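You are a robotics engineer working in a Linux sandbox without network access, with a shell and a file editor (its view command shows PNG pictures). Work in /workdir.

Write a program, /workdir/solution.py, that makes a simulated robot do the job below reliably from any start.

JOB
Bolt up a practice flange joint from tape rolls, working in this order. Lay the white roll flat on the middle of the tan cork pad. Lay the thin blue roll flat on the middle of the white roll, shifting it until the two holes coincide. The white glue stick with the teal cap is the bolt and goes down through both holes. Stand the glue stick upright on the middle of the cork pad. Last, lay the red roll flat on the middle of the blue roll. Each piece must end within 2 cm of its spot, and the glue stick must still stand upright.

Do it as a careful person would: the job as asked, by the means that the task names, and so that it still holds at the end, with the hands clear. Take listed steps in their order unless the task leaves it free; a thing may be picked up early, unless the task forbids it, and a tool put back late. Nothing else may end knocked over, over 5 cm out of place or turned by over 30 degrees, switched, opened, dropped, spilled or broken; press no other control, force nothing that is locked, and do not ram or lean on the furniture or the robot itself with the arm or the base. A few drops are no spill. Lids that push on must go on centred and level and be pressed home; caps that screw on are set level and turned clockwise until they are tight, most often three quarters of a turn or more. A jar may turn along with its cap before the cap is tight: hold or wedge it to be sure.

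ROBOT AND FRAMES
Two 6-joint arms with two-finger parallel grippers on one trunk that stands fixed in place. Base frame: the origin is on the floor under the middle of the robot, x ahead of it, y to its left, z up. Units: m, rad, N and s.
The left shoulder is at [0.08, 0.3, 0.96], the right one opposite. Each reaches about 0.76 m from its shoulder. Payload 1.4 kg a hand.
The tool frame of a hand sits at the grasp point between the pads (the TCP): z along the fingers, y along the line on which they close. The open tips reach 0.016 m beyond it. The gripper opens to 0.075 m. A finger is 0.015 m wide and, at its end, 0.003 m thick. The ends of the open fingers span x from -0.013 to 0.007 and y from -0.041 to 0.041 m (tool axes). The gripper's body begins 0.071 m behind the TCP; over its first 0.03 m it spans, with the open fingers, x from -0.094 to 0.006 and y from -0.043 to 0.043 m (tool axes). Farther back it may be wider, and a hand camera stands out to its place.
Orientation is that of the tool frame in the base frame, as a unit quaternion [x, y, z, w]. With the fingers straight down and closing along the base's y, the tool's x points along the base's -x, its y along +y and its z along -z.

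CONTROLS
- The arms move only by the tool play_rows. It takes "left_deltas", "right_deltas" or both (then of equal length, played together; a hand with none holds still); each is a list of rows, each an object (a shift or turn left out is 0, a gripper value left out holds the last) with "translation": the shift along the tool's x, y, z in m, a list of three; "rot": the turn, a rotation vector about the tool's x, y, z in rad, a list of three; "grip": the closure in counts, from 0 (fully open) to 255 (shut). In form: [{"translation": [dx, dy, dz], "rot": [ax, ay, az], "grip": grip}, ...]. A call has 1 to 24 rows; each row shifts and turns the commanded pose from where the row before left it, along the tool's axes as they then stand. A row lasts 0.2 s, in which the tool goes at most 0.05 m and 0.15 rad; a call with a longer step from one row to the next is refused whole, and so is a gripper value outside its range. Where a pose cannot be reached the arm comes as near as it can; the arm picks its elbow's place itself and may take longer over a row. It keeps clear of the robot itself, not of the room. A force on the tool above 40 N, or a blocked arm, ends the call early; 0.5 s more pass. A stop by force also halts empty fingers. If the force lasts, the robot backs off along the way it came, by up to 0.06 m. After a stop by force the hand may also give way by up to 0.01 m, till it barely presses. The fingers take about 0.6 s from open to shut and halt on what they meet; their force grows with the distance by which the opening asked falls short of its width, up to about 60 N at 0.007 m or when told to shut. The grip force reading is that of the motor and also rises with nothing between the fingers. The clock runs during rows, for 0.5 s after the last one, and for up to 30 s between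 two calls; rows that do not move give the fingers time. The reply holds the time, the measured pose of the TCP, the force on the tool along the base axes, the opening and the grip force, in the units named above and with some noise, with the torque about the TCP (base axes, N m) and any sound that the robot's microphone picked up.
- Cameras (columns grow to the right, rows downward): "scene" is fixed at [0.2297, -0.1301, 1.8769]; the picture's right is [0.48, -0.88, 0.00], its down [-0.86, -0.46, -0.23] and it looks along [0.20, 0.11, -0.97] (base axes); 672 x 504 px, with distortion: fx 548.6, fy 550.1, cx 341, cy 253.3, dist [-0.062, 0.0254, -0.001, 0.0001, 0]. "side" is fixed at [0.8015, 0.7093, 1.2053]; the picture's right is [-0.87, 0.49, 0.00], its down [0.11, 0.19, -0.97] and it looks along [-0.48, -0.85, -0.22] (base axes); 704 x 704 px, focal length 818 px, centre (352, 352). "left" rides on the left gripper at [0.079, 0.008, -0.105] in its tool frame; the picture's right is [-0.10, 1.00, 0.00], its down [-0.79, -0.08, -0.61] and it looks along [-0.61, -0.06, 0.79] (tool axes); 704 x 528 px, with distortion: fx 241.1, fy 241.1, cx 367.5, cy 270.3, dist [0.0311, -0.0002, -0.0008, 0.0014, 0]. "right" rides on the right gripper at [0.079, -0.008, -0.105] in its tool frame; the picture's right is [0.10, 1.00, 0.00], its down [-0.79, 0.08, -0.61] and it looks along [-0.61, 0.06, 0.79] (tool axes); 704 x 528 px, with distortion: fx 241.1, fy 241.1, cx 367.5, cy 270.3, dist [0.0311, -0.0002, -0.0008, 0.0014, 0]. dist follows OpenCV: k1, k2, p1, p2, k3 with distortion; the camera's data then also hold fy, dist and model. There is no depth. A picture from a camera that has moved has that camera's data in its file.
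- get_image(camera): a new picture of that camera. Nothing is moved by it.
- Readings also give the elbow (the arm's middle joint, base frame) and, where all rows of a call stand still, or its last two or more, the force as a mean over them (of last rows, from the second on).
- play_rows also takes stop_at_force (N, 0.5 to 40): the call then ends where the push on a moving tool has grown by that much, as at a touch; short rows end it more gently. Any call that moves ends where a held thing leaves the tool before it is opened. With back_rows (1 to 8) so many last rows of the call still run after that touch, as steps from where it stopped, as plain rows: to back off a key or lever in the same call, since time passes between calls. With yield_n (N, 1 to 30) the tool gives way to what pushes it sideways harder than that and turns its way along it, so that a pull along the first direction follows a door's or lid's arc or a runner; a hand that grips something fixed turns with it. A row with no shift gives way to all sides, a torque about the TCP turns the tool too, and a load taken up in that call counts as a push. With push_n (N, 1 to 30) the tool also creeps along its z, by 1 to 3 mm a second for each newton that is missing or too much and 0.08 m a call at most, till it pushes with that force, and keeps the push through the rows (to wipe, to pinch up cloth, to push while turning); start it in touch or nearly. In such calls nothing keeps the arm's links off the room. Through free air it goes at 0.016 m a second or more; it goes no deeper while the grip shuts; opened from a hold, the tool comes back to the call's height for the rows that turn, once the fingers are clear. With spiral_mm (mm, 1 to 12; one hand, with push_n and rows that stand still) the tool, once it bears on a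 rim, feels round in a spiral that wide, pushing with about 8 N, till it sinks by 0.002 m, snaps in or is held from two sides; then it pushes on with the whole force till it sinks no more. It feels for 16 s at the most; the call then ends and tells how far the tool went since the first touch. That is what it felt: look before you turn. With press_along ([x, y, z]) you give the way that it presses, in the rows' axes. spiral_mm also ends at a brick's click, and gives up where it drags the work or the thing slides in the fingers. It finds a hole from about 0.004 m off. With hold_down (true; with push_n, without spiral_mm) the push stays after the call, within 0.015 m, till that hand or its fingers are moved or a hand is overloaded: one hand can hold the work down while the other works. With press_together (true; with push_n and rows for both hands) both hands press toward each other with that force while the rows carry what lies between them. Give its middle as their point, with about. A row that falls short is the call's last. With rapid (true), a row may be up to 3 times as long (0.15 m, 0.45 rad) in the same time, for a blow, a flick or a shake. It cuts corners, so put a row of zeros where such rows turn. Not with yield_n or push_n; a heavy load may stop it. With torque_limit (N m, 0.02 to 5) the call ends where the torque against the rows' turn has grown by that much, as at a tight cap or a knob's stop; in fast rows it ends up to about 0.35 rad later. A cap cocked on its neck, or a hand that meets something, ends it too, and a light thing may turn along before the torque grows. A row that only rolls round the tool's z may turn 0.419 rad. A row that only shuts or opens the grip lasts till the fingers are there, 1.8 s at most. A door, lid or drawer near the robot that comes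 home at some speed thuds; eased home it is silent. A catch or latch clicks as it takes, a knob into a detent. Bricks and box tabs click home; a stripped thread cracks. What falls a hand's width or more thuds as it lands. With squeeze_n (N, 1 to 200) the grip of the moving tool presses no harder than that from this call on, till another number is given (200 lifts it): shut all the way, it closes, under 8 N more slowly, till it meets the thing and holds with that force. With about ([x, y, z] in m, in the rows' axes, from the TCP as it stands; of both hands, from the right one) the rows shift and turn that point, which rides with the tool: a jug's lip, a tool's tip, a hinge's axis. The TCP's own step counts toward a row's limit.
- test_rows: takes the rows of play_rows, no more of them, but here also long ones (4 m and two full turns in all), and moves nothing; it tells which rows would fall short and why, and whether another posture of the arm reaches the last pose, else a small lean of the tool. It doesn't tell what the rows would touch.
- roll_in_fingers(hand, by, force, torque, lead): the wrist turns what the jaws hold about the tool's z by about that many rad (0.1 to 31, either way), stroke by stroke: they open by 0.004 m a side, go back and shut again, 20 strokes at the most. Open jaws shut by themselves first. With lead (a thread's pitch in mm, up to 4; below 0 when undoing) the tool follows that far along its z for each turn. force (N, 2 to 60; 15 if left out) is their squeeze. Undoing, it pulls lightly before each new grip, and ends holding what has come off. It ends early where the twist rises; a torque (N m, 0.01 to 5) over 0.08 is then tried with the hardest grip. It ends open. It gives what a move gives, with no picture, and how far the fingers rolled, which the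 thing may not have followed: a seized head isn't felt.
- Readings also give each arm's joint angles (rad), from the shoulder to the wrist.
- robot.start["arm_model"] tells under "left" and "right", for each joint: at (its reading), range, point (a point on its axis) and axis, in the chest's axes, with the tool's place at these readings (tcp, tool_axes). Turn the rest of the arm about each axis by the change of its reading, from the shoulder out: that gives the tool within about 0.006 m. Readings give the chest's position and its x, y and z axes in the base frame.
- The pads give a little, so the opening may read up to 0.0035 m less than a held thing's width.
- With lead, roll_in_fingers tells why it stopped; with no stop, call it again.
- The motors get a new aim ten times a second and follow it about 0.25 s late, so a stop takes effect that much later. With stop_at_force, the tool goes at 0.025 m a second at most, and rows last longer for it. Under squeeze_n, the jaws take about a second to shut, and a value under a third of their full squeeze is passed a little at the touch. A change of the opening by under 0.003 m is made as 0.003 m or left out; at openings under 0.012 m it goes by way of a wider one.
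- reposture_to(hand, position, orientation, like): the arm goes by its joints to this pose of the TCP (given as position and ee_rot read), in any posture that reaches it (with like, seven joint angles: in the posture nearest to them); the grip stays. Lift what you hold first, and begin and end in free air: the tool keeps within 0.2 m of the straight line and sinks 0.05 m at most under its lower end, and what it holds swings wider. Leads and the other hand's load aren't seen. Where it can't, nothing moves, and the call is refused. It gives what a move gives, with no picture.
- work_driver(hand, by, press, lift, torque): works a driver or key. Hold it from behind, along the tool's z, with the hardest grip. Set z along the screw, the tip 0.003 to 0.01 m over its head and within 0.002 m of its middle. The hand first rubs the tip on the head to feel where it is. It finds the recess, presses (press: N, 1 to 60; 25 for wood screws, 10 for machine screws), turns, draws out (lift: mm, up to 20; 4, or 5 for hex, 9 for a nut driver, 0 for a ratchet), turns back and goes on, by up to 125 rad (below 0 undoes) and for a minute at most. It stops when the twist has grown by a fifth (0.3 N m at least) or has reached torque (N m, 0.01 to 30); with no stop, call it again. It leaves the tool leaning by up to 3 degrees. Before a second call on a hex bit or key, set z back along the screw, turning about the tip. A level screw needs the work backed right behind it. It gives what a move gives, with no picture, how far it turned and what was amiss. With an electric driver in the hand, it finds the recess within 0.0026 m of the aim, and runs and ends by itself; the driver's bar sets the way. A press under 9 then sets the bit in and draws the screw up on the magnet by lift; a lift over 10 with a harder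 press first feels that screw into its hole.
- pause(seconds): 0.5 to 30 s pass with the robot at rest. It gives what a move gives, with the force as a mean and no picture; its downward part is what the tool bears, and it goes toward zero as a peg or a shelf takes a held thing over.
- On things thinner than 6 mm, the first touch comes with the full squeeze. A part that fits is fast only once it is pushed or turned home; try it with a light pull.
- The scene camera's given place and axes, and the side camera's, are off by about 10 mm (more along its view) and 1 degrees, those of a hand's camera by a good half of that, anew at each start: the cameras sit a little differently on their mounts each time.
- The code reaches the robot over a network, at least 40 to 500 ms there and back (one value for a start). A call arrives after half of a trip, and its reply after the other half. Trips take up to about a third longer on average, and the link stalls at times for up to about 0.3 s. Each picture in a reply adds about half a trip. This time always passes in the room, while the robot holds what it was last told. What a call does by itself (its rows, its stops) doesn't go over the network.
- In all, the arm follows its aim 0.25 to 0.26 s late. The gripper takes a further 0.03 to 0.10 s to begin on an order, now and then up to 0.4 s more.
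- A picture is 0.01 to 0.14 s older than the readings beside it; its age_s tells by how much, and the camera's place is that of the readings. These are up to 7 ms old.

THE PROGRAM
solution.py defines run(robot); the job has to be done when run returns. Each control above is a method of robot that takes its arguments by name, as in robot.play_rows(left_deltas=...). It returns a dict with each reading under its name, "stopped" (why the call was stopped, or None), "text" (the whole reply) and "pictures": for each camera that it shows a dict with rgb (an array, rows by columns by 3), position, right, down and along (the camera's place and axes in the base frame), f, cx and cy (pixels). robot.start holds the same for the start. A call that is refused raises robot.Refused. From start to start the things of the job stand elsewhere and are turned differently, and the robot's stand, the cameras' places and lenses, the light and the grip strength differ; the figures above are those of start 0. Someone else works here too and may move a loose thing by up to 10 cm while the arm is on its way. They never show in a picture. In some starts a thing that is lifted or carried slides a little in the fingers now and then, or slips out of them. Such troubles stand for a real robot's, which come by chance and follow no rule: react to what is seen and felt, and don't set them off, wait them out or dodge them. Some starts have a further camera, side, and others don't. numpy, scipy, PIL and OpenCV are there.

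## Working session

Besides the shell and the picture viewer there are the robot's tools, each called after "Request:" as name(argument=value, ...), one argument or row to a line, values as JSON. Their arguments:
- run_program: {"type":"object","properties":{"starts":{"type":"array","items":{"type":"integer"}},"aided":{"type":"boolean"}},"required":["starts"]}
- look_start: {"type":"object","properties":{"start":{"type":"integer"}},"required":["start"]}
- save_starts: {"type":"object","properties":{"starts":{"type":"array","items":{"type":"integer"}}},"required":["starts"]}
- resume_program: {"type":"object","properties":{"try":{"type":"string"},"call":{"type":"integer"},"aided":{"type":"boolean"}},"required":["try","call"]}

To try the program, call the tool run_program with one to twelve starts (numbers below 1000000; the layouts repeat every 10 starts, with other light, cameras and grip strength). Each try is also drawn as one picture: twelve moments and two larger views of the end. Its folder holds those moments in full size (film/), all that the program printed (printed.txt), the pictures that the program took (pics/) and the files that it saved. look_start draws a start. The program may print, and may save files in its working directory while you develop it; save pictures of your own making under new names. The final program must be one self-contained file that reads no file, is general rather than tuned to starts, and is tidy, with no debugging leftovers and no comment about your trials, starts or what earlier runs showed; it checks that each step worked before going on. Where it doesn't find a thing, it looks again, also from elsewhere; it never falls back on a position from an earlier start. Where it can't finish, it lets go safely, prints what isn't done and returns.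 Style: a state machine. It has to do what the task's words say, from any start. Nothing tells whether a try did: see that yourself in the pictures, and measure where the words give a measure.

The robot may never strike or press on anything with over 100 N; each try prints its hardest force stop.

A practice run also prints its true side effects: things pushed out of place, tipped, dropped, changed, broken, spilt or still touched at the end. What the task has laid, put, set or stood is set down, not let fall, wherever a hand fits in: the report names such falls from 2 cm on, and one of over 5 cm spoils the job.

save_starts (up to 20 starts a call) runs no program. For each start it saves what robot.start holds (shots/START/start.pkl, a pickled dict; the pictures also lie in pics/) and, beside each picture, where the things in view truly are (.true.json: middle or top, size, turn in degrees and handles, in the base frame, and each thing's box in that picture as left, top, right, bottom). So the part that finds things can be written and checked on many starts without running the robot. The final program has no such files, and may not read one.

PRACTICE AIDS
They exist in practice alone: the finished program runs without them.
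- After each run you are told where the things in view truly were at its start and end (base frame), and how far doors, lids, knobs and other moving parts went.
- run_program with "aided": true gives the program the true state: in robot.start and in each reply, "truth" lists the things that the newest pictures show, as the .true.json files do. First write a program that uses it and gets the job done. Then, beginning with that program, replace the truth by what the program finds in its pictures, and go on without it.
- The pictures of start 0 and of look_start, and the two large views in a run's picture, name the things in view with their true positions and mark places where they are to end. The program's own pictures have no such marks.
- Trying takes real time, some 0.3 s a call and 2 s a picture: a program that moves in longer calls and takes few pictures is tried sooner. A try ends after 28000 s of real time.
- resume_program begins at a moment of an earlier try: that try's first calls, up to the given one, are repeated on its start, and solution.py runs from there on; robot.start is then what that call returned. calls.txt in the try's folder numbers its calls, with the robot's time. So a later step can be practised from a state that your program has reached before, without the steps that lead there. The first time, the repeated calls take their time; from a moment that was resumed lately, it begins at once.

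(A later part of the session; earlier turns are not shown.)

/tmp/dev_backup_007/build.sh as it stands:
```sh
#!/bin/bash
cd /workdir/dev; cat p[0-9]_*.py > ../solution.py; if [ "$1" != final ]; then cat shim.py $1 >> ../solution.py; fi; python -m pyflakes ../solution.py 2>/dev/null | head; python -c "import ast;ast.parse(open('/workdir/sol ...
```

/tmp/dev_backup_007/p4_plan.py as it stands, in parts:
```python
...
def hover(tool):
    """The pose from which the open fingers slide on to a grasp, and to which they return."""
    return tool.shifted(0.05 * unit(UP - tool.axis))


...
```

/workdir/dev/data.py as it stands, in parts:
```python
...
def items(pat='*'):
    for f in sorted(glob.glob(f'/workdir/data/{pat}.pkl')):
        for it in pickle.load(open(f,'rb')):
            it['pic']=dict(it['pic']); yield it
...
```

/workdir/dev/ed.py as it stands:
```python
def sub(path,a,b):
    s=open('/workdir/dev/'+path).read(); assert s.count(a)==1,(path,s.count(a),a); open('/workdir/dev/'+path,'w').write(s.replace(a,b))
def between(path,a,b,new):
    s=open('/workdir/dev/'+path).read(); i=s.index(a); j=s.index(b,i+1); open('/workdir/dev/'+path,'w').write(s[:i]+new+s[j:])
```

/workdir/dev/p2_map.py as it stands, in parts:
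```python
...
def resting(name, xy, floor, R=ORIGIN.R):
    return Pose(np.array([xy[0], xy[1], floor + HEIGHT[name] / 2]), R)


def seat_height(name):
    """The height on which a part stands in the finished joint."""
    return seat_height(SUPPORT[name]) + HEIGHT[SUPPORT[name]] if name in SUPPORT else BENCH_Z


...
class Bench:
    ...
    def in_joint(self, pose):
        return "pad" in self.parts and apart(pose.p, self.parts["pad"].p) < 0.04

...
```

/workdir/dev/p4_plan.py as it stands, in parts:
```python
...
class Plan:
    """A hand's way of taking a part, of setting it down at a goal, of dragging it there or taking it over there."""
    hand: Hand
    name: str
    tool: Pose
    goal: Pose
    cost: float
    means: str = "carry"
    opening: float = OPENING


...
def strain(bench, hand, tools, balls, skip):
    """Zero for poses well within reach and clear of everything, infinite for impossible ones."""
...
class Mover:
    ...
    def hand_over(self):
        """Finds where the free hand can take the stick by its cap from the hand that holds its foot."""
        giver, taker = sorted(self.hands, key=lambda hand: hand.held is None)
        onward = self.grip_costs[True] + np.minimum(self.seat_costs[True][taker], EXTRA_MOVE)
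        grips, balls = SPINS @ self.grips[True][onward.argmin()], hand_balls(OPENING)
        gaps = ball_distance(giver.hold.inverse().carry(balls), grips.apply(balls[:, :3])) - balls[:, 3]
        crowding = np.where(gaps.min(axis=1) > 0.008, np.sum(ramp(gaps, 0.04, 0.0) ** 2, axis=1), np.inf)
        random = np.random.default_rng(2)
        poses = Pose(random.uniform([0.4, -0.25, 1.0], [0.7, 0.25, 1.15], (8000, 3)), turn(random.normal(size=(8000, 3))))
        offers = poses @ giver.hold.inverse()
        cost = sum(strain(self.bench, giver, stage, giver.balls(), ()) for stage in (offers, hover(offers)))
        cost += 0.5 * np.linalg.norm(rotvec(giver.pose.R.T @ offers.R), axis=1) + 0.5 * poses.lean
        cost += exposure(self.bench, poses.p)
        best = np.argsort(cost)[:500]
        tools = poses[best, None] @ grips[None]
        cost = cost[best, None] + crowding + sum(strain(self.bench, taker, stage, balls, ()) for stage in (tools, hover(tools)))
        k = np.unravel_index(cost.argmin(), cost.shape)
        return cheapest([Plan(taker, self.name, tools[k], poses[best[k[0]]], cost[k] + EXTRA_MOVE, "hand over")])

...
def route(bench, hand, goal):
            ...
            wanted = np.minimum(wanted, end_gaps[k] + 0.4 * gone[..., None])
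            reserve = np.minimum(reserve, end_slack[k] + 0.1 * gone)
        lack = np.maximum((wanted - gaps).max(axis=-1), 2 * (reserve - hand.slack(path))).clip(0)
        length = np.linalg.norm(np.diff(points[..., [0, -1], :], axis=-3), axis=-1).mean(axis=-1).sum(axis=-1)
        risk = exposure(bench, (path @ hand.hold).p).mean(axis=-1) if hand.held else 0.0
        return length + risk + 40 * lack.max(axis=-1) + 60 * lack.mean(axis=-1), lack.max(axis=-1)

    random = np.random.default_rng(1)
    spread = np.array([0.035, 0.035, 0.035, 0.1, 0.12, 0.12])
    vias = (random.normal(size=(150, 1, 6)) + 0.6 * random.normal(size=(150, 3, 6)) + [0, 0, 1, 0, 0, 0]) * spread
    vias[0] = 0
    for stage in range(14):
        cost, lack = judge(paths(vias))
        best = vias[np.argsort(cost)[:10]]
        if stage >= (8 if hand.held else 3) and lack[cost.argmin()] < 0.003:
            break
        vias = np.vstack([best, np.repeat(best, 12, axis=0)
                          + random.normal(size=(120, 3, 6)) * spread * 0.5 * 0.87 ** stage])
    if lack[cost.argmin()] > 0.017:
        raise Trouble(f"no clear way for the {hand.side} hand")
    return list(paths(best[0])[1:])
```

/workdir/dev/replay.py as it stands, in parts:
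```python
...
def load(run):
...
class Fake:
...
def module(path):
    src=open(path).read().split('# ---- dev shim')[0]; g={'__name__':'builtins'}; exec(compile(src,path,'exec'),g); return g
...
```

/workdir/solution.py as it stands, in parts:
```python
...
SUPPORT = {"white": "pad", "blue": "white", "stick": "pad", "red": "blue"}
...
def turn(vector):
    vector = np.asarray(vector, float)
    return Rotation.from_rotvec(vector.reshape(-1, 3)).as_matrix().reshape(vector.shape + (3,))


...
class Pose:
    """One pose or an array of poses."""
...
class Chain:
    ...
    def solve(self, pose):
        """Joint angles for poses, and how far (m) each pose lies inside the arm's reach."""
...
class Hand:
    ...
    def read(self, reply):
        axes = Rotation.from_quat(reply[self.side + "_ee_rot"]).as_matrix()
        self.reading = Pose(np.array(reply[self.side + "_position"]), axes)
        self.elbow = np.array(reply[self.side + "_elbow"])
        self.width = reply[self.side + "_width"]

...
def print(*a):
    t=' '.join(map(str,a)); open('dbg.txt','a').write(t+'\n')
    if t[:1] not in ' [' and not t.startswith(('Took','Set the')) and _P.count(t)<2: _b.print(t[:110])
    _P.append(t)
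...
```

```bash
cd /workdir/dev && grep -n "" ../runs/017_start17/dbg.txt | sed -n 55,85p | cut -c1-220; cat > t_cmd.py <<'E'
from replay import *
import sys
np.set_printoptions(precision=3,suppress=True,linewidth=200)
run,a,b=sys.argv[1],int(sys.argv[2]),int(sys.argv[3])
g=module(run+'/solution.py'); g['print']=lambda *a:None; d=load(run)
rob=Fake(d); Pose=g['Pose']; H={s:g['Hand'](rob,s) for s in('left','right')}
for i,(n,k,r) in enumerate(d['log']):
    if n!='play_rows': continue
    for s,h in H.items():
        rows=k.get(s+'_deltas')
        if not rows: continue
        for row in rows:
            h.command=h.command@Pose(np.array(row.get('translation',[0,0,0.])),g['turn'](row.get('rot',[0,0,0.])))
        h.read(r)
        if a<=i<=b: print(i,s,len(rows),'cmd',h.command.p,*h.chain.solve(h.command),'\n     read',h.reading.p,*h.chain.solve(h.reading),'\n     q',np.array(r[s+'_joint angles']),r[s+'_wrist_force'])
        if r['stopped'] or 'out of reach' in r['text']:
            h.command=h.reading; print('  stop',s,i)
E
OMP_NUM_THREADS=1 python t_cmd.py ../runs/017_start17 64 80
```

```text
55:[63] recover
56:The blue roll has slipped out of the fingers.
57:      move 1 calls err [ 2 -1 12] [-1.  -1.5  0.1] w 0.02 droop [ 1 -4  1  5 -3  5]
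58:[66] survey
59:    ov16 map {'red': [809, -99, 924], 'stick': [531, 200, 948], 'pad': [568, -10, 904], 'white': [569, -10, 932], 'blue': [644, 4, 948, 40]} miss {'white': 1.2}
60:[68] drag blue left cost 17.92 tilt 65 off -57 roll 40 slack 18 goal [609  76 912]
61:    ov17 white 0.82/78 s0 | red 0.92/56 s0 | pad 0.82/22 s0 | T blue 0.92/121 s1 [ 0  0 -2] do [3 3 0] [0.7 0.1 0.6]
62:Trouble: the left hand is held up.
63:[75] recover
64:      move 1 calls err [  0   0 -10] [0.3 1.5 0.1] w 0.0 droop [  1  13 -22  17  -6   8]
65:[77] survey
66:    ov18 map {'red': [809, -99, 924], 'stick': [531, 200, 948], 'pad': [568, -10, 904], 'white': [569, -10, 932], 'blue': [648, 1, 947, 40]} miss {'white': 1.0}
67:[80] drag blue left cost 25.59 tilt 71 off -62 roll 45 slack 6 goal [629  79 912]
68:    ov19 white 0.86/60 s1 | red 0.92/33 s1 | pad 0.65/30 s0 | T blue 0.93/117 s3 [ 1  3 -3] do [ -4  -4 -11] [ 0.7  1.7 -0.6]
69:      move 1 calls err [ 1  1 -1] [0.4 1.2 0.1] w 0.0 droop [  0  -4  27 -18  -6  -8]
70:    ov20 white 0.19/57 s1 ** | pad 0.03/26 s0 ** | red 0.00/34 s0 ** | T blue 0.93/146 s6 [-11   3 -18] do [1 0 0] [ 0.  -0.1 -0.2]
71:      move 1 calls err [-2  0  1] [-0.5 -0.1  0.2] w 0.0 droop [-1  9 -6 24 -4 12]
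72:    ov21 white 0.42/29 s1 ** | red 0.04/38 s0 ** | pad 0.00/18 s0 ** | T blue 0.82/83 s1 [ 1 -5  6] do [0 1 0] [-0.  0.  0.]
73:      move 1 calls err [-2 -1 -9] [ 0.2  0.8 -0.2] w 0.0 droop [ 1 -3 -9 12 -3 -1]
74:Drew the blue roll nearer.
75:    offsets [([6, 11, -30], [2.5, 7.2, -0.1])] cpu 2
76:[91] survey
77:    ov22 map {'red': [809, -99, 924], 'stick': [531, 200, 948], 'pad': [568, -10, 904], 'white': [551, -23, 932], 'blue': [642, 43, 957, 17]} miss {'white': 21.0}
78:[94] pick blue left cost 3.15 tilt 46 off -5 roll -16 slack 35 goal [640 140 912]
79:    ov23 white 0.82/58 s3 | pad 0.19/27 s0 ** | red 0.89/66 s2 | T blue 0.97/151 s15 [  5   3 -41] do [2 2 9] [-1.  -2.   0.5]
80:      move 2 calls err [ 1  0 -1] [ 0.1  0.1 -0.2] w 0.0437 droop [-2 -9 -3  2 -2 -1]
81:    ov24 white 0.79/50 s1 | red 0.94/62 s0 | pad 0.67/15 s0 | T blue 0.93/123 s0 [1 2 1] do [-1  0  0] [ 0.4 -0.1 -0.3]
82:      move 2 calls err [1 0 0] [ 0.1 -0.2  0.4] w 0.0437 droop [-2 -4  0  4 -4  1]
83:    ov25 white 0.54/31 s0 ** | pad 0.58/14 s0 | red 0.93/22 s0 | T blue 0.91/67 s0 [ 0 -1 -1] do [0 0 1] [-0. -0. -0.]
84:      move 1 calls err [-2  0 -5] [0.4 0.8 0. ] w 0.0175 droop [ -1 -12   3  -8  -6   1]
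85:    ov held blue 0.97/58 s0 [2 0 1] [-0.3 -0.3  0. ] w 0.0175
64 left 1 cmd [ 0.593 -0.045  1.056] [-0.571  0.657  0.822  0.264 -0.027  0.064] 0.039926850759845534 
     read [ 0.595 -0.044  1.037] [-0.568  0.678  0.837  0.26  -0.029  0.064] 0.04148832209896164 
     q [ 0.567  0.679  0.     1.073  0.264  1.539 -0.065] [0.8, -0.6, -1.6]
65 left 8 cmd [ 0.573 -0.028  1.103] [-0.565  0.552  0.811  0.368 -0.032  0.067] 0.03880872040805544 
     read [ 0.576 -0.03   1.092] [-0.566  0.568  0.819  0.356 -0.03   0.064] 0.03964056569281771 
     q [ 0.565  0.569  0.     1.056  0.36   1.539 -0.065] [-0.9, 0.0, -1.9]
66 left 23 cmd [0.263 0.444 1.   ] [ 0.666 -0.159  1.642  1.157 -0.082  0.04 ] 0.07263958629162652 
     read [0.263 0.441 0.999] [ 0.657 -0.172  1.656  1.151 -0.084  0.034] 0.07378443807308357 
     q [-0.656 -0.173  0.     1.895  1.152  1.487 -0.033] [-2.4, -2.8, -2.8]
68 left 1 cmd [0.263 0.444 1.   ] [ 0.666 -0.159  1.642  1.157 -0.082  0.04 ] 0.07263958629162652 
     read [0.263 0.441 1.   ] [ 0.659 -0.173  1.656  1.15  -0.085  0.034] 0.07390318059703453 
     q [-0.658 -0.173  0.     1.894  1.152  1.487 -0.033] [-0.1, -1.9, -1.4]
69 left 24 cmd [0.545 0.118 1.048] [-0.189  0.223  1.53   0.101 -0.779  1.218] 0.14084055794443928 
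     read [0.542 0.122 1.05 ] [-0.185  0.2    1.553  0.09  -0.765  1.211] 0.14493387477170716 
     q [ 0.185  0.201  0.     1.792  0.089  0.805 -1.211] [-5.6, 0.8, -2.4]
70 left 6 cmd [0.612 0.043 1.012] [-0.237  0.82   0.676  0.695 -1.028  1.673] 0.026162518496937848 
     read [0.613 0.046 1.012] [-0.235  0.801  0.715  0.653 -1.014  1.658] 0.02964882932869456 
     q [ 0.236  0.799  0.     0.956  0.651  0.557 -1.658] [-12.7, 1.6, -3.8]
72 left 2 cmd [0.609 0.038 1.016] [-0.243  1.     0.278  1.061 -1.042  1.791] 0.0019941464248665053 
     read [0.612 0.042 1.027] [-0.238  0.973  0.295  1.037 -1.034  1.787] 0.002607005428843734 
     q [ 0.239  0.97   0.     0.541  1.033  0.536 -1.787] [-1.1, 0.7, -0.1]
73 left 1 cmd [0.61  0.038 0.999] [-0.246  1.007  0.319  1.032 -1.028  1.771] 0.00354404919760154 
     read [0.607 0.04  0.993] [-0.243  1.004  0.336  1.041 -1.031  1.78 ] 0.004278074374791774 
     q [ 0.243  0.997  0.     0.592  1.03   0.539 -1.775] [-10.7, 2.0, -3.1]
74 left 3 cmd [0.614 0.039 1.042] [-0.243  0.958  0.282  1.011 -1.024  1.767] 0.002122148782738198 
     read [0.614 0.04  1.043] [-0.241  0.946  0.303  1.    -1.025  1.768] 0.002903515800000922 
     q [ 0.241  0.948  0.     0.539  1.002  0.545 -1.768] [-10.3, 2.1, -4.1]
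76 left 8 cmd [0.594 0.073 1.077] [-0.185  0.875  0.278  1.181 -1.066  1.861] 0.001970206717551992 
     read [0.595 0.071 1.067] [-0.189  0.875  0.308  1.159 -1.056  1.849] 0.0031244764051273632 
     q [ 0.19   0.873  0.     0.553  1.154  0.517 -1.847] [4.4, -0.8, 0.1]
77 left 24 cmd [0.338 0.386 1.021] [ 0.292 -0.112  1.535  1.088 -0.005  0.07 ] 0.08635102604273044 
     read [0.336 0.384 1.02 ] [ 0.287 -0.131  1.556  1.075 -0.009  0.079] 0.0890775583468312 
     q [-0.286 -0.131  0.     1.796  1.075  1.562 -0.079] [-0.9, -0.5, -0.2]
78 left 6 cmd [0.265 0.443 1.003] [ 0.672 -0.162  1.632  1.162 -0.107  0.058] 0.07160346121305504 
     read [0.266 0.443 1.001] [ 0.666 -0.158  1.636  1.158 -0.105  0.053] 0.07242624198624066 
     q [-0.665 -0.159  0.     1.876  1.159  1.468 -0.052] [3.5, 0.5, 2.5]
80 left 1 cmd [0.265 0.443 1.003] [ 0.672 -0.162  1.632  1.162 -0.107  0.058] 0.07160346121305504 
     read [0.266 0.443 1.001] [ 0.667 -0.158  1.637  1.157 -0.105  0.052] 0.07257294831173007 
     q [-0.665 -0.159  0.     1.878  1.157  1.468 -0.052] [1.8, 1.0, 1.8]
```

```bash
cd /workdir/dev && cat p1_vision.py
```

```text
# ------------------------------------------------------------------------------------ vision

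COLOURS = ("white", "blue", "red", "teal", "white top", "blue top", "red top", "teal top", "tan", "dark")
FEWEST_EDGES = 20


def balanced(rgb):
    """The picture with the room's greys made neutral and of a set brightness."""
    pixels = rgb[::6, ::6].reshape(-1, 3) + 4.0
    pixels = pixels[(pixels.max(axis=1) < 250) & (pixels.min(axis=1) > 30)]
    tints, grey = np.log(pixels / pixels[:, 1:2]), np.zeros(3)
    for width in (0.15, 0.1, 0.07, 0.07, 0.05):
        weights = np.exp(-0.5 * np.sum((tints - grey) ** 2, axis=1) / width ** 2)
        grey = weights @ tints / weights.sum()
    gain = np.exp(-grey) * np.clip(200 / np.percentile(pixels[weights > 0.3, 1], 90), 0.8, 1.6)
    return np.minimum(rgb * gain, 255 * gain.min()).astype(np.float32)


def colour_maps(rgb):
    """How well each pixel fits each of COLOURS, from 0 to 1."""
    r, g, b = np.moveaxis(rgb + 4.0, -1, 0)
    u, v = np.log(r / g), np.log(b / g)
    bright = rgb.max(axis=-1)
    sides = [
        ramp(np.abs(u - 0.03), 0.19, 0.12) * ramp(np.abs(v + 0.05), 0.23, 0.15) * ramp(g, 45, 75),
        ramp(v - u, 0.15, 0.33) * ramp(v, 0.08, 0.18) * ramp(bright, 12, 25),
        ramp(u + 0.5 * (v + 0.05).clip(-0.2, 0.3), 0.38, 0.58) * ramp(bright, 22, 40),
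        ramp(u, -0.20, -0.38) * ramp(np.abs(v), 0.26, 0.15),
    ]
    glare = 0.8 * ramp(bright, 140, 185)
    tan = ramp(u + v, -0.03, -0.11) * ramp(u, 0.0, 0.06) * ramp(u, 0.58, 0.43) * ramp(g, 45, 70)
    dark = ramp(bright, 130, 85) * ramp(np.abs(u), 0.6, 0.4) * ramp(np.abs(v), 0.8, 0.55)
    return np.array(sides + [np.maximum(side, glare) for side in sides] + [tan, dark], np.float32)


def camera_pose(picture):
    axes = np.array([picture["right"], picture["down"], picture["along"]]).T
    return Pose(np.array(picture["position"], float), turn(rotvec(axes)))


class View:
    """One picture, with its camera's pose in the frame in which things are to be measured."""

    def __init__(self, picture, camera):
        self.rgb = cv2.GaussianBlur(balanced(picture["rgb"]), (0, 0), 0.7)
        self.tone = np.sqrt(self.rgb)
        self.colour = colour_maps(self.rgb)
        self.hidden = np.zeros(self.rgb.shape[:2], np.uint8)
        self.camera = camera
        self.focal = np.array([picture["f"], picture.get("fy", picture["f"])])
        self.centre = np.array([picture["cx"], picture["cy"]])
        self.dist = np.array(picture.get("dist", np.zeros(5)), float)

    def project(self, points):
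        local = (points - self.camera.p) @ self.camera.R
        depth = np.maximum(local[..., 2], 1e-3)
        x, y = np.clip(local[..., 0] / depth, -2, 2), np.clip(local[..., 1] / depth, -2, 2)
        k1, k2, p1, p2, k3 = self.dist
        r2 = x * x + y * y
        gain = 1 + r2 * (k1 + r2 * (k2 + r2 * k3))
        bent = np.stack([x * gain + 2 * p1 * x * y + p2 * (r2 + 2 * x * x),
                         y * gain + p1 * (r2 + 2 * y * y) + 2 * p2 * x * y], axis=-1)
        return bent * self.focal + self.centre

    def sample(self, layer, pixels):
        """Values of a layer at a two-dimensional array of pixels; zero outside the picture."""
        return cv2.remap(layer, pixels.astype(np.float32), None, cv2.INTER_LINEAR)

    def frames(self, pixels):
        return np.all((pixels > 3) & (pixels < np.array(self.hidden.shape[::-1]) - 4), axis=-1)

    def shows(self, pixels):
        rows, cols = self.hidden.shape
        x, y = np.moveaxis(np.rint(pixels).astype(int), -1, 0)
        return self.frames(pixels) & (self.hidden[y.clip(0, rows - 1), x.clip(0, cols - 1)] == 0)

    def hide(self, points, grow=3):
        """Masks the outline of a convex body that stands in front of what is sought."""
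        hull = cv2.convexHull(np.rint(self.project(points)).astype(np.int32))
        cv2.fillConvexPoly(self.hidden, hull, 1)
        cv2.polylines(self.hidden, [hull], True, 1, 2 * grow)


class Edges:
    """Points along the visible edges of a model, each with the colour that lies on its inside."""

    def __init__(self):
        self.rows = []

    def add(self, points, inward, colour, crease=False):
        if len(points) > 1:
            along = unit(np.gradient(points, axis=0))
            kind = np.tile([COLOURS.index(colour), crease], (len(points), 1))
            self.rows.append(np.hstack([points, along, np.broadcast_to(inward, points.shape), kind]))

    def line(self, a, b, count, inward, colour, crease=False):
        shares = (np.arange(count)[:, None] + 0.5) / count
        self.add(a + shares * (b - a), inward, colour, crease)

    def arc(self, radius, z, start, end, count, inward, colour, crease=False):
        """inward: the radial and the axial part of the way from the edge into the colour."""
        angles = start + (end - start) * (np.arange(count) + 0.5) / max(count, 1)
        radial = np.column_stack([np.cos(angles), np.sin(angles), np.zeros(count)])
        self.add(radius * radial + z * UP, inward[0] * radial + inward[1] * UP, colour, crease)

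    def table(self):
        return np.vstack(self.rows)


def cylinder_sides(edges, eye, radius, low, high, count, colour):
    """Adds the two side outlines; returns the bearing of the eye and the half arc that faces it."""
    bearing = np.arctan2(eye[1], eye[0])
    half = np.arccos(min(1.0, radius / (np.hypot(eye[0], eye[1]) + 1e-9)))
    if half > 0.3:
        for angle in (bearing - half, bearing + half):
            out = heading(angle)
            edges.line(radius * out + low * UP, radius * out + high * UP, count, -out, colour)
    return bearing, half


def roll_edges(name, eye):
    edges, radius, top = Edges(), RADIUS[name], HEIGHT[name] / 2
    distance = np.linalg.norm(eye)
    flank = np.hypot(eye[0], eye[1]) / distance * HEIGHT[name] / distance
    bearing, half = cylinder_sides(edges, eye, radius, -top, top, int(min(12, 60 * flank)), name)
    near, count = (bearing - half, bearing + half), int(22 * half)
    edges.arc(radius, -top, *near, count, (-0.05, 1), name)
    face = ramp((eye[2] - top) / distance, 0.05, 0.4)  # how open the top face lies to the eye
    edges.arc(radius, top, near[1], near[0] + 2 * np.pi, int(22 * (np.pi - half) * face), (-1, 0), name + " top")
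    edges.arc(CORE[name], top, 0, 2 * np.pi, int(44 * face), (1, 0), name + " top")
    if flank > 0.06:
        edges.arc(radius, top, *near, count, (0, -1), name, crease=eye[2] > top - 0.05 * distance)
    return edges.table()


def stick_edges(eye, sunk):
    """sunk: the stick stands in the shade of a roll's hole, where little but its top is seen."""
    edges, radius, top = Edges(), RADIUS["stick"], HEIGHT["stick"] / 2
    seam = top - (0.024 if sunk else CAP_LENGTH)
    bearing, half = cylinder_sides(edges, eye, radius, seam, top - 0.004, 8 if sunk else 12, "teal")
    near = (bearing - 0.8 * half, bearing + 0.8 * half)
    far = (bearing + half, bearing - half + 2 * np.pi)
    edges.arc(radius - 0.0015, top - 0.001, *(far if eye[2] > top else near), 8, (-0.3, -1), "teal top")
    if sunk:
        edges.arc(radius - 0.0008, top - 0.001, 0, 2 * np.pi, 20, (-1, 0), "teal top", crease=True)
        return edges.table()
    cylinder_sides(edges, eye, radius, -top + 0.002, seam, 14, "white")
    edges.arc(radius, seam, *near, 8, (0, 1), "teal")
    edges.arc(radius, -top, *near, 8, (0, 1), "white")
    if np.linalg.norm(eye) < 0.25:
        edges.arc(radius, BAND[0] - top, *near, 5, (0, -1), "white")
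        edges.arc(radius, BAND[1] - top, *near, 5, (0, 1), "white")
    return edges.table()


def pad_edges():
    edges = Edges()
    corners = np.array([[1, 1, 1], [-1, 1, 1], [-1, -1, 1], [1, -1, 1]]) * np.append(PAD_HALF, HEIGHT["pad"] / 2)
    for a, b in zip(corners, np.roll(corners, -1, axis=0)):
        edges.line(a, b, 24, unit(np.cross(UP, b - a)), "tan")
    return edges.table()


def finger_edges(width, mirror):
    """The outline of the open fingers in the tool frame; the left gripper mirrors the right one."""
    edges = Edges()
    for side in (-1, 1):
        def at(x, y, z):
            return np.array([x, side * (width / 2 + y), z])
        inward = np.array([0.0, -side, 0.0])
        edges.line(at(0.0062, 0.002, 0.017), at(0.0067, 0.0071, -0.0123), 10, inward, "dark")
        edges.line(at(0.0067, 0.0071, -0.0123), at(0.0061, 0.0237, -0.0503), 14, inward, "dark")
        edges.line(at(-0.0079, 0.0, 0.0128), at(-0.0452, 0.002, -0.0282), 14, -inward, "dark")
    rack = np.array([0.0076, mirror * (0.013 - width / 2), -0.064])
    edges.line(rack, rack + [0, mirror * 0.016, 0], 8, -UP, "dark")
    return edges.table()


def part_distance(name, pose, points):
    """The signed distance of points from a part, taken as a slab, a tube or a cylinder."""
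    arm = points - pose.p
    if name == "pad":
        return corner_distance((np.abs(arm @ pose.R[:, :2]) - PAD_HALF).max(axis=-1), arm[..., 2] - HEIGHT[name] / 2)
    along = arm @ pose.axis
    out = np.sqrt(np.maximum(np.einsum("...i,...i", arm, arm) - along ** 2, 0))
    beside = np.maximum(out - RADIUS[name], BORE - out if name in ROLLS else -1.0)
    return corner_distance(beside, np.abs(along) - HEIGHT[name] / 2)


def part_model(name, others=()):
    """The part's edges as seen from an eye; others: (name, pose in its frame) of what may hide them."""
    sunk = any(other in ROLLS and np.linalg.norm(pose.p) < BORE for other, pose in others)

    def model(eye):
        table = roll_edges(name, eye) if name in ROLLS else stick_edges(eye, sunk) if name == "stick" else pad_edges()
        for other, pose in others:
            points = table[:, None, :3]
            rays = unit(eye - points)
            reach = np.sum((pose.p - points) * rays, axis=-1, keepdims=True) + np.linspace(-0.06, 0.06, 25)[:, None]
            gaps = part_distance(other, pose, points + reach.clip(0.002, np.linalg.norm(eye)) * rays)
            table = table[gaps.min(axis=1) > -0.0003]
        return table
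    return model


def laid_out(view, model, pose):
    """The model's edge points at a pose: places, pixels, outward picture normals and kinds."""
    table = model(pose.inverse().apply(view.camera.p))
    points = pose.apply(table[:, :3])
    pixels = view.project(points)
    along = unit(view.project(points + 1e-4 * table[:, 3:6] @ pose.R.T) - pixels)
    inward = view.project(points + 1e-4 * table[:, 6:9] @ pose.R.T) - pixels
    normals = along[:, ::-1] * [1, -1]
    normals *= -np.sign(np.sum(normals * inward, axis=1, keepdims=True))
    return points, pixels, normals, table[:, 9].astype(int), table[:, 10] > 0


def edge_strength(view, inner, outer, colour, crease):
    """How much pairs of pixels look like the two sides of an edge; edge points run along axis 0."""
    own_in, own_out = np.zeros(inner.shape[:2]), np.zeros(inner.shape[:2])
    for k in np.unique(colour):
        own_in[colour == k] = view.sample(view.colour[k], inner[colour == k])
        own_out[colour == k] = view.sample(view.colour[k], outer[colour == k])
    step = np.linalg.norm(view.sample(view.tone, inner) - view.sample(view.tone, outer), axis=-1)
    alike = np.where(crease[:, None], 0.0, 0.45 * own_out)
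    return own_in * (1 - alike) * step / (step + 1.2) * view.shows(inner) * view.shows(outer)


def search(view, model, pose, doubt):
    """Samples poses round a guess; returns the few that fit best and how many pixels they may be off."""
    points, pixels, normals, colour, crease = laid_out(view, model, pose)
    if view.shows(pixels).sum() < FEWEST_EDGES:
        return [pose], 3.0
    thin = slice(None, None, 2)
    arms, normals, shape = (points - pose.p)[thin, None], normals[thin, None], np.linalg.cholesky(doubt).T
    random = np.random.default_rng(0)
    trials, reach = 1.3 * random.normal(size=(2500, 6)), None
    for stage, share in enumerate((0.4, 0.16, 0.0)):
        moves = trials @ shape
        moved = view.project(arms + np.cross(moves[:, 3:], arms) + moves[:, :3] + pose.p)
        reach = reach or np.clip(0.6 * np.median(np.abs(np.sum((moved - pixels[thin, None]) * normals, -1))), 3, 10)
        gap = max(2.0, reach * (1 - 0.25 * stage))
        score = edge_strength(view, moved - gap * normals, moved + gap * normals, colour[thin], crease[thin])
        best = trials[np.argsort(0.003 * np.sum(trials ** 2, axis=1) - score.mean(axis=0))[:20]]
        trials = np.vstack([best, np.repeat(best, 40, axis=0) + share * random.normal(size=(800, 6))])
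    return [Pose(pose.p + move[:3], turn(move[3:]) @ pose.R) for move in best[[0, 6, 19]] @ shape] + [pose], reach


def find_edges(view, pixels, normals, colour, crease, reach):
    """For each edge point, how far along its normal the picture's edge lies, and how clear it is."""
    steps = np.arange(-reach - 1, reach + 1.01, 0.5)
    line = pixels[:, None] + steps[:, None] * normals[:, None]
    across = normals[:, None]
    slope = np.linalg.norm(view.sample(view.tone, line + across) - view.sample(view.tone, line - across),
                           axis=-1)
    strength = edge_strength(view, line - 2.2 * across, line + 2.2 * across, colour, crease)
    peak = (slope >= np.roll(slope, 1, axis=1)) & (slope > np.roll(slope, -1, axis=1))
    peak[:, [0, -1]] = False
    merit = strength * peak * slope / (slope + 0.6)
    k = np.argmax(merit * np.exp(-0.5 * (steps / reach) ** 2), axis=1).clip(1, len(steps) - 2)
    rows = np.arange(len(k))
    before, at, after = slope[rows, k - 1], slope[rows, k], slope[rows, k + 1]
    offset = steps[k] + 0.25 * (after - before) / np.maximum(2 * at - before - after, 1e-6)
    return offset.clip(-reach - 1, reach + 1), ramp(merit[rows, k], 0.05, 0.3)


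@dataclass
class Fit:
    pose: Pose
    shown: int  # how many of the model's edge points are in view
    hits: float  # how many of these lie on an edge of the picture
    change: np.ndarray  # the shift and the turn from the guess
    doubt: np.ndarray  # their covariance
    surprise: float  # their size, against what was expected

    @property
    def share(self):
        return self.hits / max(self.shown, FEWEST_EDGES)

    @property
    def clear(self):
        return self.share > 0.55 + 0.008 * self.surprise

    @property
    def merit(self):
        return self.hits - 0.4 * (self.shown - self.hits) - 0.5 * self.surprise


def refine(views, pose, guess, doubt, reach):
    """Draws the models of (view, model) pairs that share one pose onto the pictures' edges."""
    prior = np.linalg.inv(doubt)
    for reach in (reach, reach, 0.7 * reach, 0.5 * reach, 3, 2.5, 2.5):
        reach = max(reach, 2.5)
        slopes, offsets, weights, shown = [np.zeros((0, 6))], [[]], [[]], 0
        for view, model in views:
            points, pixels, normals, colour, crease = laid_out(view, model, pose)
            if not view.shows(pixels).any():
                continue
            offset, weight = find_edges(view, pixels, normals, colour, crease, reach)
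            shift = np.stack([np.sum((view.project(points + 1e-5 * e) - pixels) * normals, axis=1)
                              for e in np.eye(3)], axis=1) / 1e-5
            slopes.append(np.hstack([shift, np.cross(points - pose.p, shift)]))
            offsets.append(offset)
            weights.append(weight)
            shown += view.shows(pixels).sum()
        slope, offset, weight = (np.concatenate(a) for a in (slopes, offsets, weights))
        change, step = np.append(pose.p - guess.p, rotvec(pose.R @ guess.R.T)), np.zeros(6)
        for scale in (0.7 * reach, 0.4 * reach, 0.3 * reach):
            trust = 0.15 * weight / (1 + ((offset - slope @ step) / scale) ** 2) ** 2
            information = slope.T @ (trust[:, None] * slope) + prior
            step = np.linalg.solve(information, slope.T @ (trust * offset) - prior @ change)
        pose, change = Pose(pose.p + step[:3], turn(step[3:]) @ pose.R), change + step
    hits = np.sum(weight * ramp(np.abs(offset - slope @ step), 2.2, 1.2))
    return Fit(pose, shown, hits, change, np.linalg.inv(information), change @ prior @ change)


def locate(view, model, guess, doubt):
    """The best fit of a model near a guess; doubt is the covariance of its shift and turn."""
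    starts, reach = search(view, model, guess, doubt)
    return max((refine([(view, model)], start, guess, doubt, reach) for start in starts), key=lambda fit: fit.merit)
```

```bash
cd /workdir/dev && cat p2_map.py; awk 'length>120 {print FILENAME":"FNR": "length}' p[0-9]_*.py
```

```text
# ------------------------------------------------------------------------- the map of the bench

CELL = 0.0025
GRID_X, GRID_Y = np.meshgrid(np.arange(0.2, 1.05, CELL), np.arange(-0.7, 0.7, CELL), indexing="ij")
SMALL_THINGS, LARGE_THINGS = 0.04, 0.11  # how high unknown things are taken to be


def resting(name, xy, floor, R=ORIGIN.R):
    return Pose(np.array([xy[0], xy[1], floor + HEIGHT[name] / 2]), R)


def seat_height(name):
    """The height on which a part stands in the finished joint."""
    return seat_height(SUPPORT[name]) + HEIGHT[SUPPORT[name]] if name in SUPPORT else BENCH_Z


def skin(name, pose):
    """Points all over a part."""
    circle = heading(np.arange(24) * np.pi / 12)
    if name == "pad":
        rim = np.array([[1, 1, 0], [-1, 1, 0], [-1, -1, 0], [1, -1, 0]]) * np.append(PAD_HALF, 0)
    else:
        rim = np.vstack([RADIUS[name] * circle, WALL * circle]) if name in ROLLS else RADIUS[name] * circle
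    return pose.apply(np.vstack([rim + share * HEIGHT[name] * UP for share in np.linspace(-0.5, 0.5, 7)]))


def underside(name, pose):
    return skin(name, pose)[:, 2].min()


def plane_pixels(view, z):
    return view.project(np.dstack([GRID_X, GRID_Y, np.full(GRID_X.shape, z)]))


def cells(points):
    i = np.rint((points[..., 0] - GRID_X[0, 0]) / CELL).astype(int).clip(0, GRID_X.shape[0] - 1)
    j = np.rint((points[..., 1] - GRID_Y[0, 0]) / CELL).astype(int).clip(0, GRID_X.shape[1] - 1)
    return i, j


def gap_to(mask):
    """Each cell's distance from the nearest cell of a mask."""
    gaps = cv2.distanceTransform((~mask).astype(np.uint8), cv2.DIST_L2, cv2.DIST_MASK_PRECISE)
    return np.minimum(gaps * CELL, 1.0)


def without_slivers(mask, radius):
    return mask & (gap_to(gap_to(~mask) > radius) <= 1.5 * radius)


def hull_of(mask):
    hull = np.zeros(mask.shape, np.uint8)
    if mask.any():
        cv2.fillConvexPoly(hull, cv2.convexHull(cv2.findNonZero(mask.astype(np.uint8))), 1)
    return hull > 0


def templates(name, level):
    """(yaw, template) pairs: positive where the part's colour lies, negative round it."""
    x, y = np.meshgrid(*[np.arange(-36, 37) * CELL] * 2, indexing="ij")
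    r = np.hypot(x, y)
    if name == "pad":
        shapes = []
        for yaw in np.radians(np.arange(0, 180, 12)):
            out = np.maximum(np.abs(x * np.cos(yaw) + y * np.sin(yaw)) - PAD_HALF[0],
                             np.abs(y * np.cos(yaw) - x * np.sin(yaw)) - PAD_HALF[1])
            shapes.append((yaw, out < 0, (out > 0.002) & (out < 0.015)))
    elif name == "stick":
        shapes = [(0.0, r < 0.011, (r > 0.032) & (r < 0.05))]
    elif level:
        face = (r > BORE + 0.002) & (r < RADIUS[name])
        shapes = [(0.0, face, (r < 0.034) | (np.abs(r - 0.074) < 0.006))]
    else:
        shapes = [(0.0, r < 0.06, np.abs(r - 0.084) < 0.006)]
    return [(yaw, (on / on.sum() - off / off.sum()).astype(np.float32)) for yaw, on, off in shapes]


def candidates(view, name, floor, region=True, level=True):
    """Up to two poses, resting at a given height, at which the picture looks most like the part."""
    layer = view.colour[COLOURS.index({"pad": "tan", "stick": "teal"}.get(name, name))] * (view.hidden == 0)
    if name == "white":
        layer = layer * ramp(view.rgb[..., 1], 110, 210)
    top = floor + HEIGHT[name] - (0.012 if name == "stick" else 0.0)
    layer = view.sample(layer, plane_pixels(view, top))
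    shapes = templates(name, level)
    scores = region * np.array([cv2.filter2D(layer, -1, t, borderType=cv2.BORDER_CONSTANT) for _, t in shapes])
    found = []
    while len(found) < 2 and scores.max() > (0.25 if level else 0.15):
        k, i, j = np.unravel_index(np.argmax(scores), scores.shape)
        found.append(resting(name, (GRID_X[i, j], GRID_Y[i, j]), floor, about(2, shapes[k][0])))
        scores[:, max(i - 16, 0):i + 17, max(j - 16, 0):j + 17] = 0
    return found


def tumbled(view, name, upright):
    """The leaning or lying poses that fit best where the picture has the colour of an upright part."""
    patch = (HEIGHT[name] - CAP_LENGTH) / 2 * UP if name == "stick" else np.zeros(3)
    steps = np.arange(-6, 7) * (0.002 if name == "stick" else 0.004)
    shifts = np.array([[x, y, 0.0] for x in steps for y in steps])
    found = []
    for lean in np.radians(np.arange(12, 92, 13)):
        for bearing in np.linspace(0, 2 * np.pi, round(32 * np.sin(lean)), endpoint=False):
            R = turn(lean * heading(bearing))
            pose = Pose(upright.apply(patch) - R @ patch, R)
            points, _, normals, colour, crease = laid_out(view, part_model(name), pose)
            pixels, across = view.project(points[:, None] + shifts), 2 * normals[:, None]
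            score = np.sum(edge_strength(view, pixels - across, pixels + across, colour, crease) - 0.15, axis=0)
            found.append((score.max(), pose.shifted(shifts[score.argmax()])))
    return [pose for _, pose in sorted(found, key=lambda pair: -pair[0])[:5]]


def convincing(name, fit):
    return fit.share > ({"stick": 0.45, "pad": 0.66}.get(name, 0.55) if fit.pose.level else 0.7)


def map_doubt(pose):
    """How well the overhead camera places a part; it can't tell the height of one that is propped up."""
    if pose.level:
        return spread([0.0025, 0.0025, 0.0012], [0.008, 0.008, 0.02])
    return spread([0.006, 0.006, 0.003 if pose.lean > 1.4 else 0.018], 0.07)


def overhead_pose(picture):
    """The fixed camera's pose, raised or lowered till the parts' sizes put them on the bench."""
    view, errors = View(picture, camera_pose(picture)), []
    for name in ("white", "red", "pad"):
        for guess in candidates(view, name, BENCH_Z)[:1]:
            fit = locate(view, part_model(name), guess, spread([0.004, 0.004, 0.02], [0.004, 0.004, 0.1]))
            if convincing(name, fit):
                errors.append(fit.pose.p[2] - guess.p[2])
    return view.camera.shifted(-np.median(errors or [0.0]) * UP)


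class Bench:
    """Where the parts lie, and where other things take up room."""

    def __init__(self):
        self.parts = {}
        self.wood = None
        self.places = np.zeros(GRID_X.shape, bool)  # where parts have been seen
        self.bare = np.zeros(GRID_X.shape, bool)  # where the bench's wood has been seen
        self.things = np.zeros(GRID_X.shape, bool)
        self.usable = np.ones(GRID_X.shape, bool)  # where a part may be
        self.edge_gap = np.zeros(GRID_X.shape)
        self.thing_gaps = []
        self.other_hand = np.zeros((0, 4))  # as balls, while it is over the bench

    def without(self, name):
        bench = copy(self)
        bench.parts = {other: pose for other, pose in self.parts.items() if other != name}
        return bench

    def beside(self, balls):
        bench = copy(self)
        bench.other_hand = balls
        return bench

    def in_joint(self, pose):
        return "pad" in self.parts and apart(pose.p, self.parts["pad"].p) < 0.04

    def seat(self, name):
        """Where a part belongs: on its support, or where that is going to be."""
        support = self.parts.get(SUPPORT[name])
        return resting(name, (support if support and self.in_joint(support) else self.parts["pad"]).p, seat_height(name))

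    def covers(self, name):
        """The parts that lie or lean on this one."""
        pose = self.parts[name]
        return [other for other, place in self.without(name).parts.items()
                if (place.p[2] > pose.p[2] + 0.02 if place.level == pose.level else pose.level)
                and part_distance(name, pose, skin(other, place)).min() < 0.004]

    def miss(self, name):
        """How far a part lies from its spot; infinite unless it rests level at the right height."""
        if name not in self.parts or "pad" not in self.parts:
            return np.inf
        pose, seat = self.parts[name], self.seat(name)
        level = pose.lean < 0.1 and abs(pose.p[2] - seat.p[2]) < 0.006
        return apart(pose.p, seat.p) if level else np.inf

    def model(self, name, pose):
        """The edge model of a part at a pose, less what the other parts hide."""
        return part_model(name, [(other, pose.inverse() @ place) for other, place in self.parts.items()
                                 if other not in (name, "pad")])

    def overlap(self, name, poses):
        """How deep a part at these poses would reach into the other parts; below zero, its gap from them."""
        gaps = [part_distance(other, place, skin(name, poses)).min(axis=-1)
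                for other, place in self.without(name).parts.items()]
        return -np.min(gaps, axis=0) if gaps else -np.ones(poses.p.shape[:-1])

    def settled(self, name, pose, eye):
        """The lowest free pose along the line of sight."""
        ray = (eye - pose.p) / (eye - pose.p)[2]
        poses = pose.shifted((BENCH_Z - underside(name, pose) + np.arange(0, 0.14, 0.002)[:, None]) * ray)
        return Pose(poses.p[np.argmax(self.overlap(name, poses) < 0.003)], pose.R)

    def propped(self, name, pose):
        """Whether a part that is not level lies on its side or leans on another."""
        points = skin(name, pose)
        raised = points[points[:, 2] > points[:, 2].min() + 0.007]
        gaps = [part_distance(other, place, raised).min() for other, place in self.without(name).parts.items()]
        return pose.lean > 1.4 or min(gaps, default=1.0) < 0.005

    def likelihood(self, name, fit):
        """A fit's merit, less if the part would lie inside another one or lean on nothing."""
        weight = 1.0 if fit.pose.level else 0.85 if self.propped(name, fit.pose) else 0.3
        return fit.merit * weight * (0.7 if name != "pad" and self.overlap(name, fit.pose) > 0.0055 else 1.0)

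    def level_fit(self, view, name, guess, doubt=0.0):
        doubt = spread(np.array([0.004, 0.004, 0.001]) + doubt, np.array([0.004, 0.004, 0.1]) + 4 * doubt)
        fit = locate(view, self.model(name, guess), guess, doubt)
        fit.pose = Pose(np.append(fit.pose.p[:2], guess.p[2]), swing(fit.pose.axis, UP) @ fit.pose.R)
        return fit

    def level_fits(self, view, name, doubt):
        floors = [(BENCH_Z, self.usable)]
        for other, place in self.without(name).parts.items():
            if place.level and (other == "pad" or other in ROLLS and name in ROLLS):
                near = np.hypot(GRID_X - place.p[0], GRID_Y - place.p[1]) < 0.055
                floors.append((place.p[2] + HEIGHT[other] / 2, near))
        return [self.level_fit(view, name, guess, doubt)
                for floor, region in floors for guess in candidates(view, name, floor, region)]

    def tumbled_fits(self, view, name, doubt):
        doubt = spread(0.004 + doubt, 0.1)
        for upright in candidates(view, name, BENCH_Z, self.usable, level=False):
            for pose in tumbled(view, name, upright):
                for _ in range(2):
                    guess = self.settled(name, pose, view.camera.p)
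                    fit = refine([(view, self.model(name, guess))], guess, guess, doubt, 3)
                    pose = fit.pose
                if name in ROLLS and pose.axis[2] < 0:
                    fit.pose = Pose(pose.p, pose.R @ about(0, np.pi))
                yield fit

    def find(self, view, name, doubt=0.0):
        """Looks for a part all over a picture, whose camera's pose may be off by some doubt."""
        def best(fits):
            return max((fit for fit in fits if convincing(name, fit) and self.usable[cells(fit.pose.p)]),
                       default=None, key=lambda fit: self.likelihood(name, fit))

        fit = best(self.level_fits(view, name, doubt))
        if name != "pad" and (fit is None or fit.share < 0.7 or self.likelihood(name, fit) < fit.merit):
            fit = best([*filter(None, [fit]), *self.tumbled_fits(view, name, doubt)])
        return fit and fit.pose

    def update(self, view, name):
        """Maps a part anew, unless an arm or a roll on top of it hides its place."""
        known = self.parts.get(name)
        covers = self.covers(name) if known else []
        in_sight = view.shows(view.project(skin(name, known))).mean() if known else 1.0
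        if in_sight < 0.7 or any(cover in ROLLS and self.parts[cover].level for cover in covers):
            return
        fit = known and known.level and self.level_fit(view, name, known)
        pose = fit.pose if fit and fit.share > (0.6 if name == "stick" else 0.7) else self.find(view, name)
        if pose and (in_sight > 0.9 or apart(pose.p, known.p) < 0.12):
            self.parts[name] = pose
        elif known and not covers and in_sight > 0.9:
            del self.parts[name]

    def map_things(self, view):
        """Finds the bench's front and left edges, and marks what is neither bare wood nor a part."""
        for name, pose in self.parts.items():
            view.hide(skin(name, pose))
        pixels = plane_pixels(view, BENCH_Z)
        seen = view.shows(pixels)
        r, g, b = np.moveaxis(np.log(view.sample(view.rgb, pixels) + 4.0), -1, 0)
        tint = np.dstack([r - g, b - g, g])
        self.places[cells(np.array([pose.p for pose in self.parts.values()]))] = True
        if self.wood is None:
            self.wood = np.median(tint[seen & (gap_to(hull_of(self.places)) < 0.07)], axis=0)
        redder, bluer, lighter = np.moveaxis(tint - self.wood, -1, 0)
        wooden = (np.abs(redder - 0.03) < 0.17) & (np.abs(bluer) < 0.25) & (np.abs(lighter + 0.35) < 0.75)
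        bare = without_slivers(seen & wooden & (redder > -0.07) & (lighter > -0.5), 0.008)
        _, labels, stats, _ = cv2.connectedComponentsWithStats(bare.astype(np.uint8))
        self.bare |= labels == 1 + np.argmax(stats[1:, cv2.CC_STAT_AREA])
        columns = cells(np.array([[0.0, -0.1], [0.0, 0.1]]))[1]
        right, left = GRID_X[hull_of(self.bare)[:, columns].argmax(axis=0), 0]
        slant = (left - right) / 0.2
        along = GRID_Y + slant * GRID_X
        self.edge_gap = np.minimum(GRID_X - (left + right) / 2 - slant * GRID_Y, along[self.bare].max() - along)
        self.things = np.where(seen, ~wooden, self.things) | ~view.frames(pixels)
        things = without_slivers(self.things & (self.edge_gap > 0), 0.008)
        large = without_slivers(gap_to(gap_to(things) > 0.02) > 0.02, 0.06)
        self.thing_gaps = [(gap_to(things), SMALL_THINGS), (gap_to(large), LARGE_THINGS)]
        self.usable = (self.edge_gap > -0.03) & (~large | (gap_to(self.bare) < 0.02) | (gap_to(self.places) < 0.06))

    def clearance(self, points, skip=()):
        """The distance of points from the bench and from all that is on it; the thin pad counts as bench."""
        height = points[..., 2] - BENCH_Z
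        nearest, index = np.minimum(height, ball_distance(self.other_hand, points)), cells(points)
        for gap, tall in self.thing_gaps:
            nearest = np.minimum(nearest, corner_distance(gap[index] - CELL, height - tall))
        for name, pose in self.parts.items():
            if name not in (*skip, "pad"):
                nearest = np.minimum(nearest, part_distance(name, pose, points))
        return nearest

    def room_for(self, name, places):
        """The free margin round a part that would stand on the bare bench at these places."""
        index = cells(places)
        room = np.minimum(self.edge_gap[index], self.thing_gaps[0][0][index])
        for other, pose in self.parts.items():
            if other != name:
                room = np.minimum(room, apart(places, pose.p) - RADIUS[other])
        return room - RADIUS[name]


p2_map.py:164: 121
p4_plan.py:202: 122
p4_plan.py:209: 128
```

```bash
cd /workdir/dev && python - <<'E'
from ed import sub
sub('p2_map.py','''        support = self.parts.get(SUPPORT[name])
        return resting(name, (support if support and self.in_joint(support) else self.parts["pad"]).p, seat_height(name))
''','''        support = self.parts.get(SUPPORT[name])
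        below = support if support and self.in_joint(support) else self.parts["pad"]
        return resting(name, below.p, seat_height(name))
''')
sub('p4_plan.py','''        poses = Pose(random.uniform([0.4, -0.25, 1.0], [0.7, 0.25, 1.15], (8000, 3)), turn(random.normal(size=(8000, 3))))
''','''        places = random.uniform([0.4, -0.25, 1.0], [0.7, 0.25, 1.15], (8000, 3))
        poses = Pose(places, turn(random.normal(size=places.shape)))
''')
sub('p4_plan.py','''        cost = cost[best, None] + crowding + sum(strain(self.bench, taker, stage, balls, ()) for stage in (tools, hover(tools)))
''','''        cost = cost[best, None] + crowding
        cost += sum(strain(self.bench, taker, stage, balls, ()) for stage in (tools, hover(tools)))
''')
sub('p4_plan.py','''    spread = np.array([0.035, 0.035, 0.035, 0.1, 0.12, 0.12])
    vias = (random.normal(size=(150, 1, 6)) + 0.6 * random.normal(size=(150, 3, 6)) + [0, 0, 1, 0, 0, 0]) * spread
''','''    scatter = np.array([0.035, 0.035, 0.035, 0.1, 0.12, 0.12])
    vias = (random.normal(size=(150, 1, 6)) + 0.6 * random.normal(size=(150, 3, 6)) + [0, 0, 1, 0, 0, 0]) * scatter
''')
sub('p4_plan.py','''random.normal(size=(120, 3, 6)) * spread * 0.5''','''random.normal(size=(120, 3, 6)) * scatter * 0.5''')
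sub('p4_plan.py','''    """A hand's way of taking a part, of setting it down at a goal, of dragging it there or taking it over there."""
''','''    """A hand's way of taking a part, or of setting it down at, dragging it to or taking it over at a goal."""
''')
E
./build.sh && awk 'length>120 {print FILENAME":"FNR": "length}' p[0-9]_*.py; tail -5 ../solution.py; ls ../runs | tail -3
```

```text
    r=_Rob(robot)
    try: _run(r)
    finally:
        _pk.dump(dict(start={a:({c:{x:y for x,y in p.items() if x!='rgb'} for c,p in b.items()} if a=='pictures' else b) for a,b in robot.start.items()},log=r.log),open('log.pkl','wb'))
        print(' cpu',round(_t.process_time()),'calls',_CALLS[0])
017_start17
017_start18
017_start19
```

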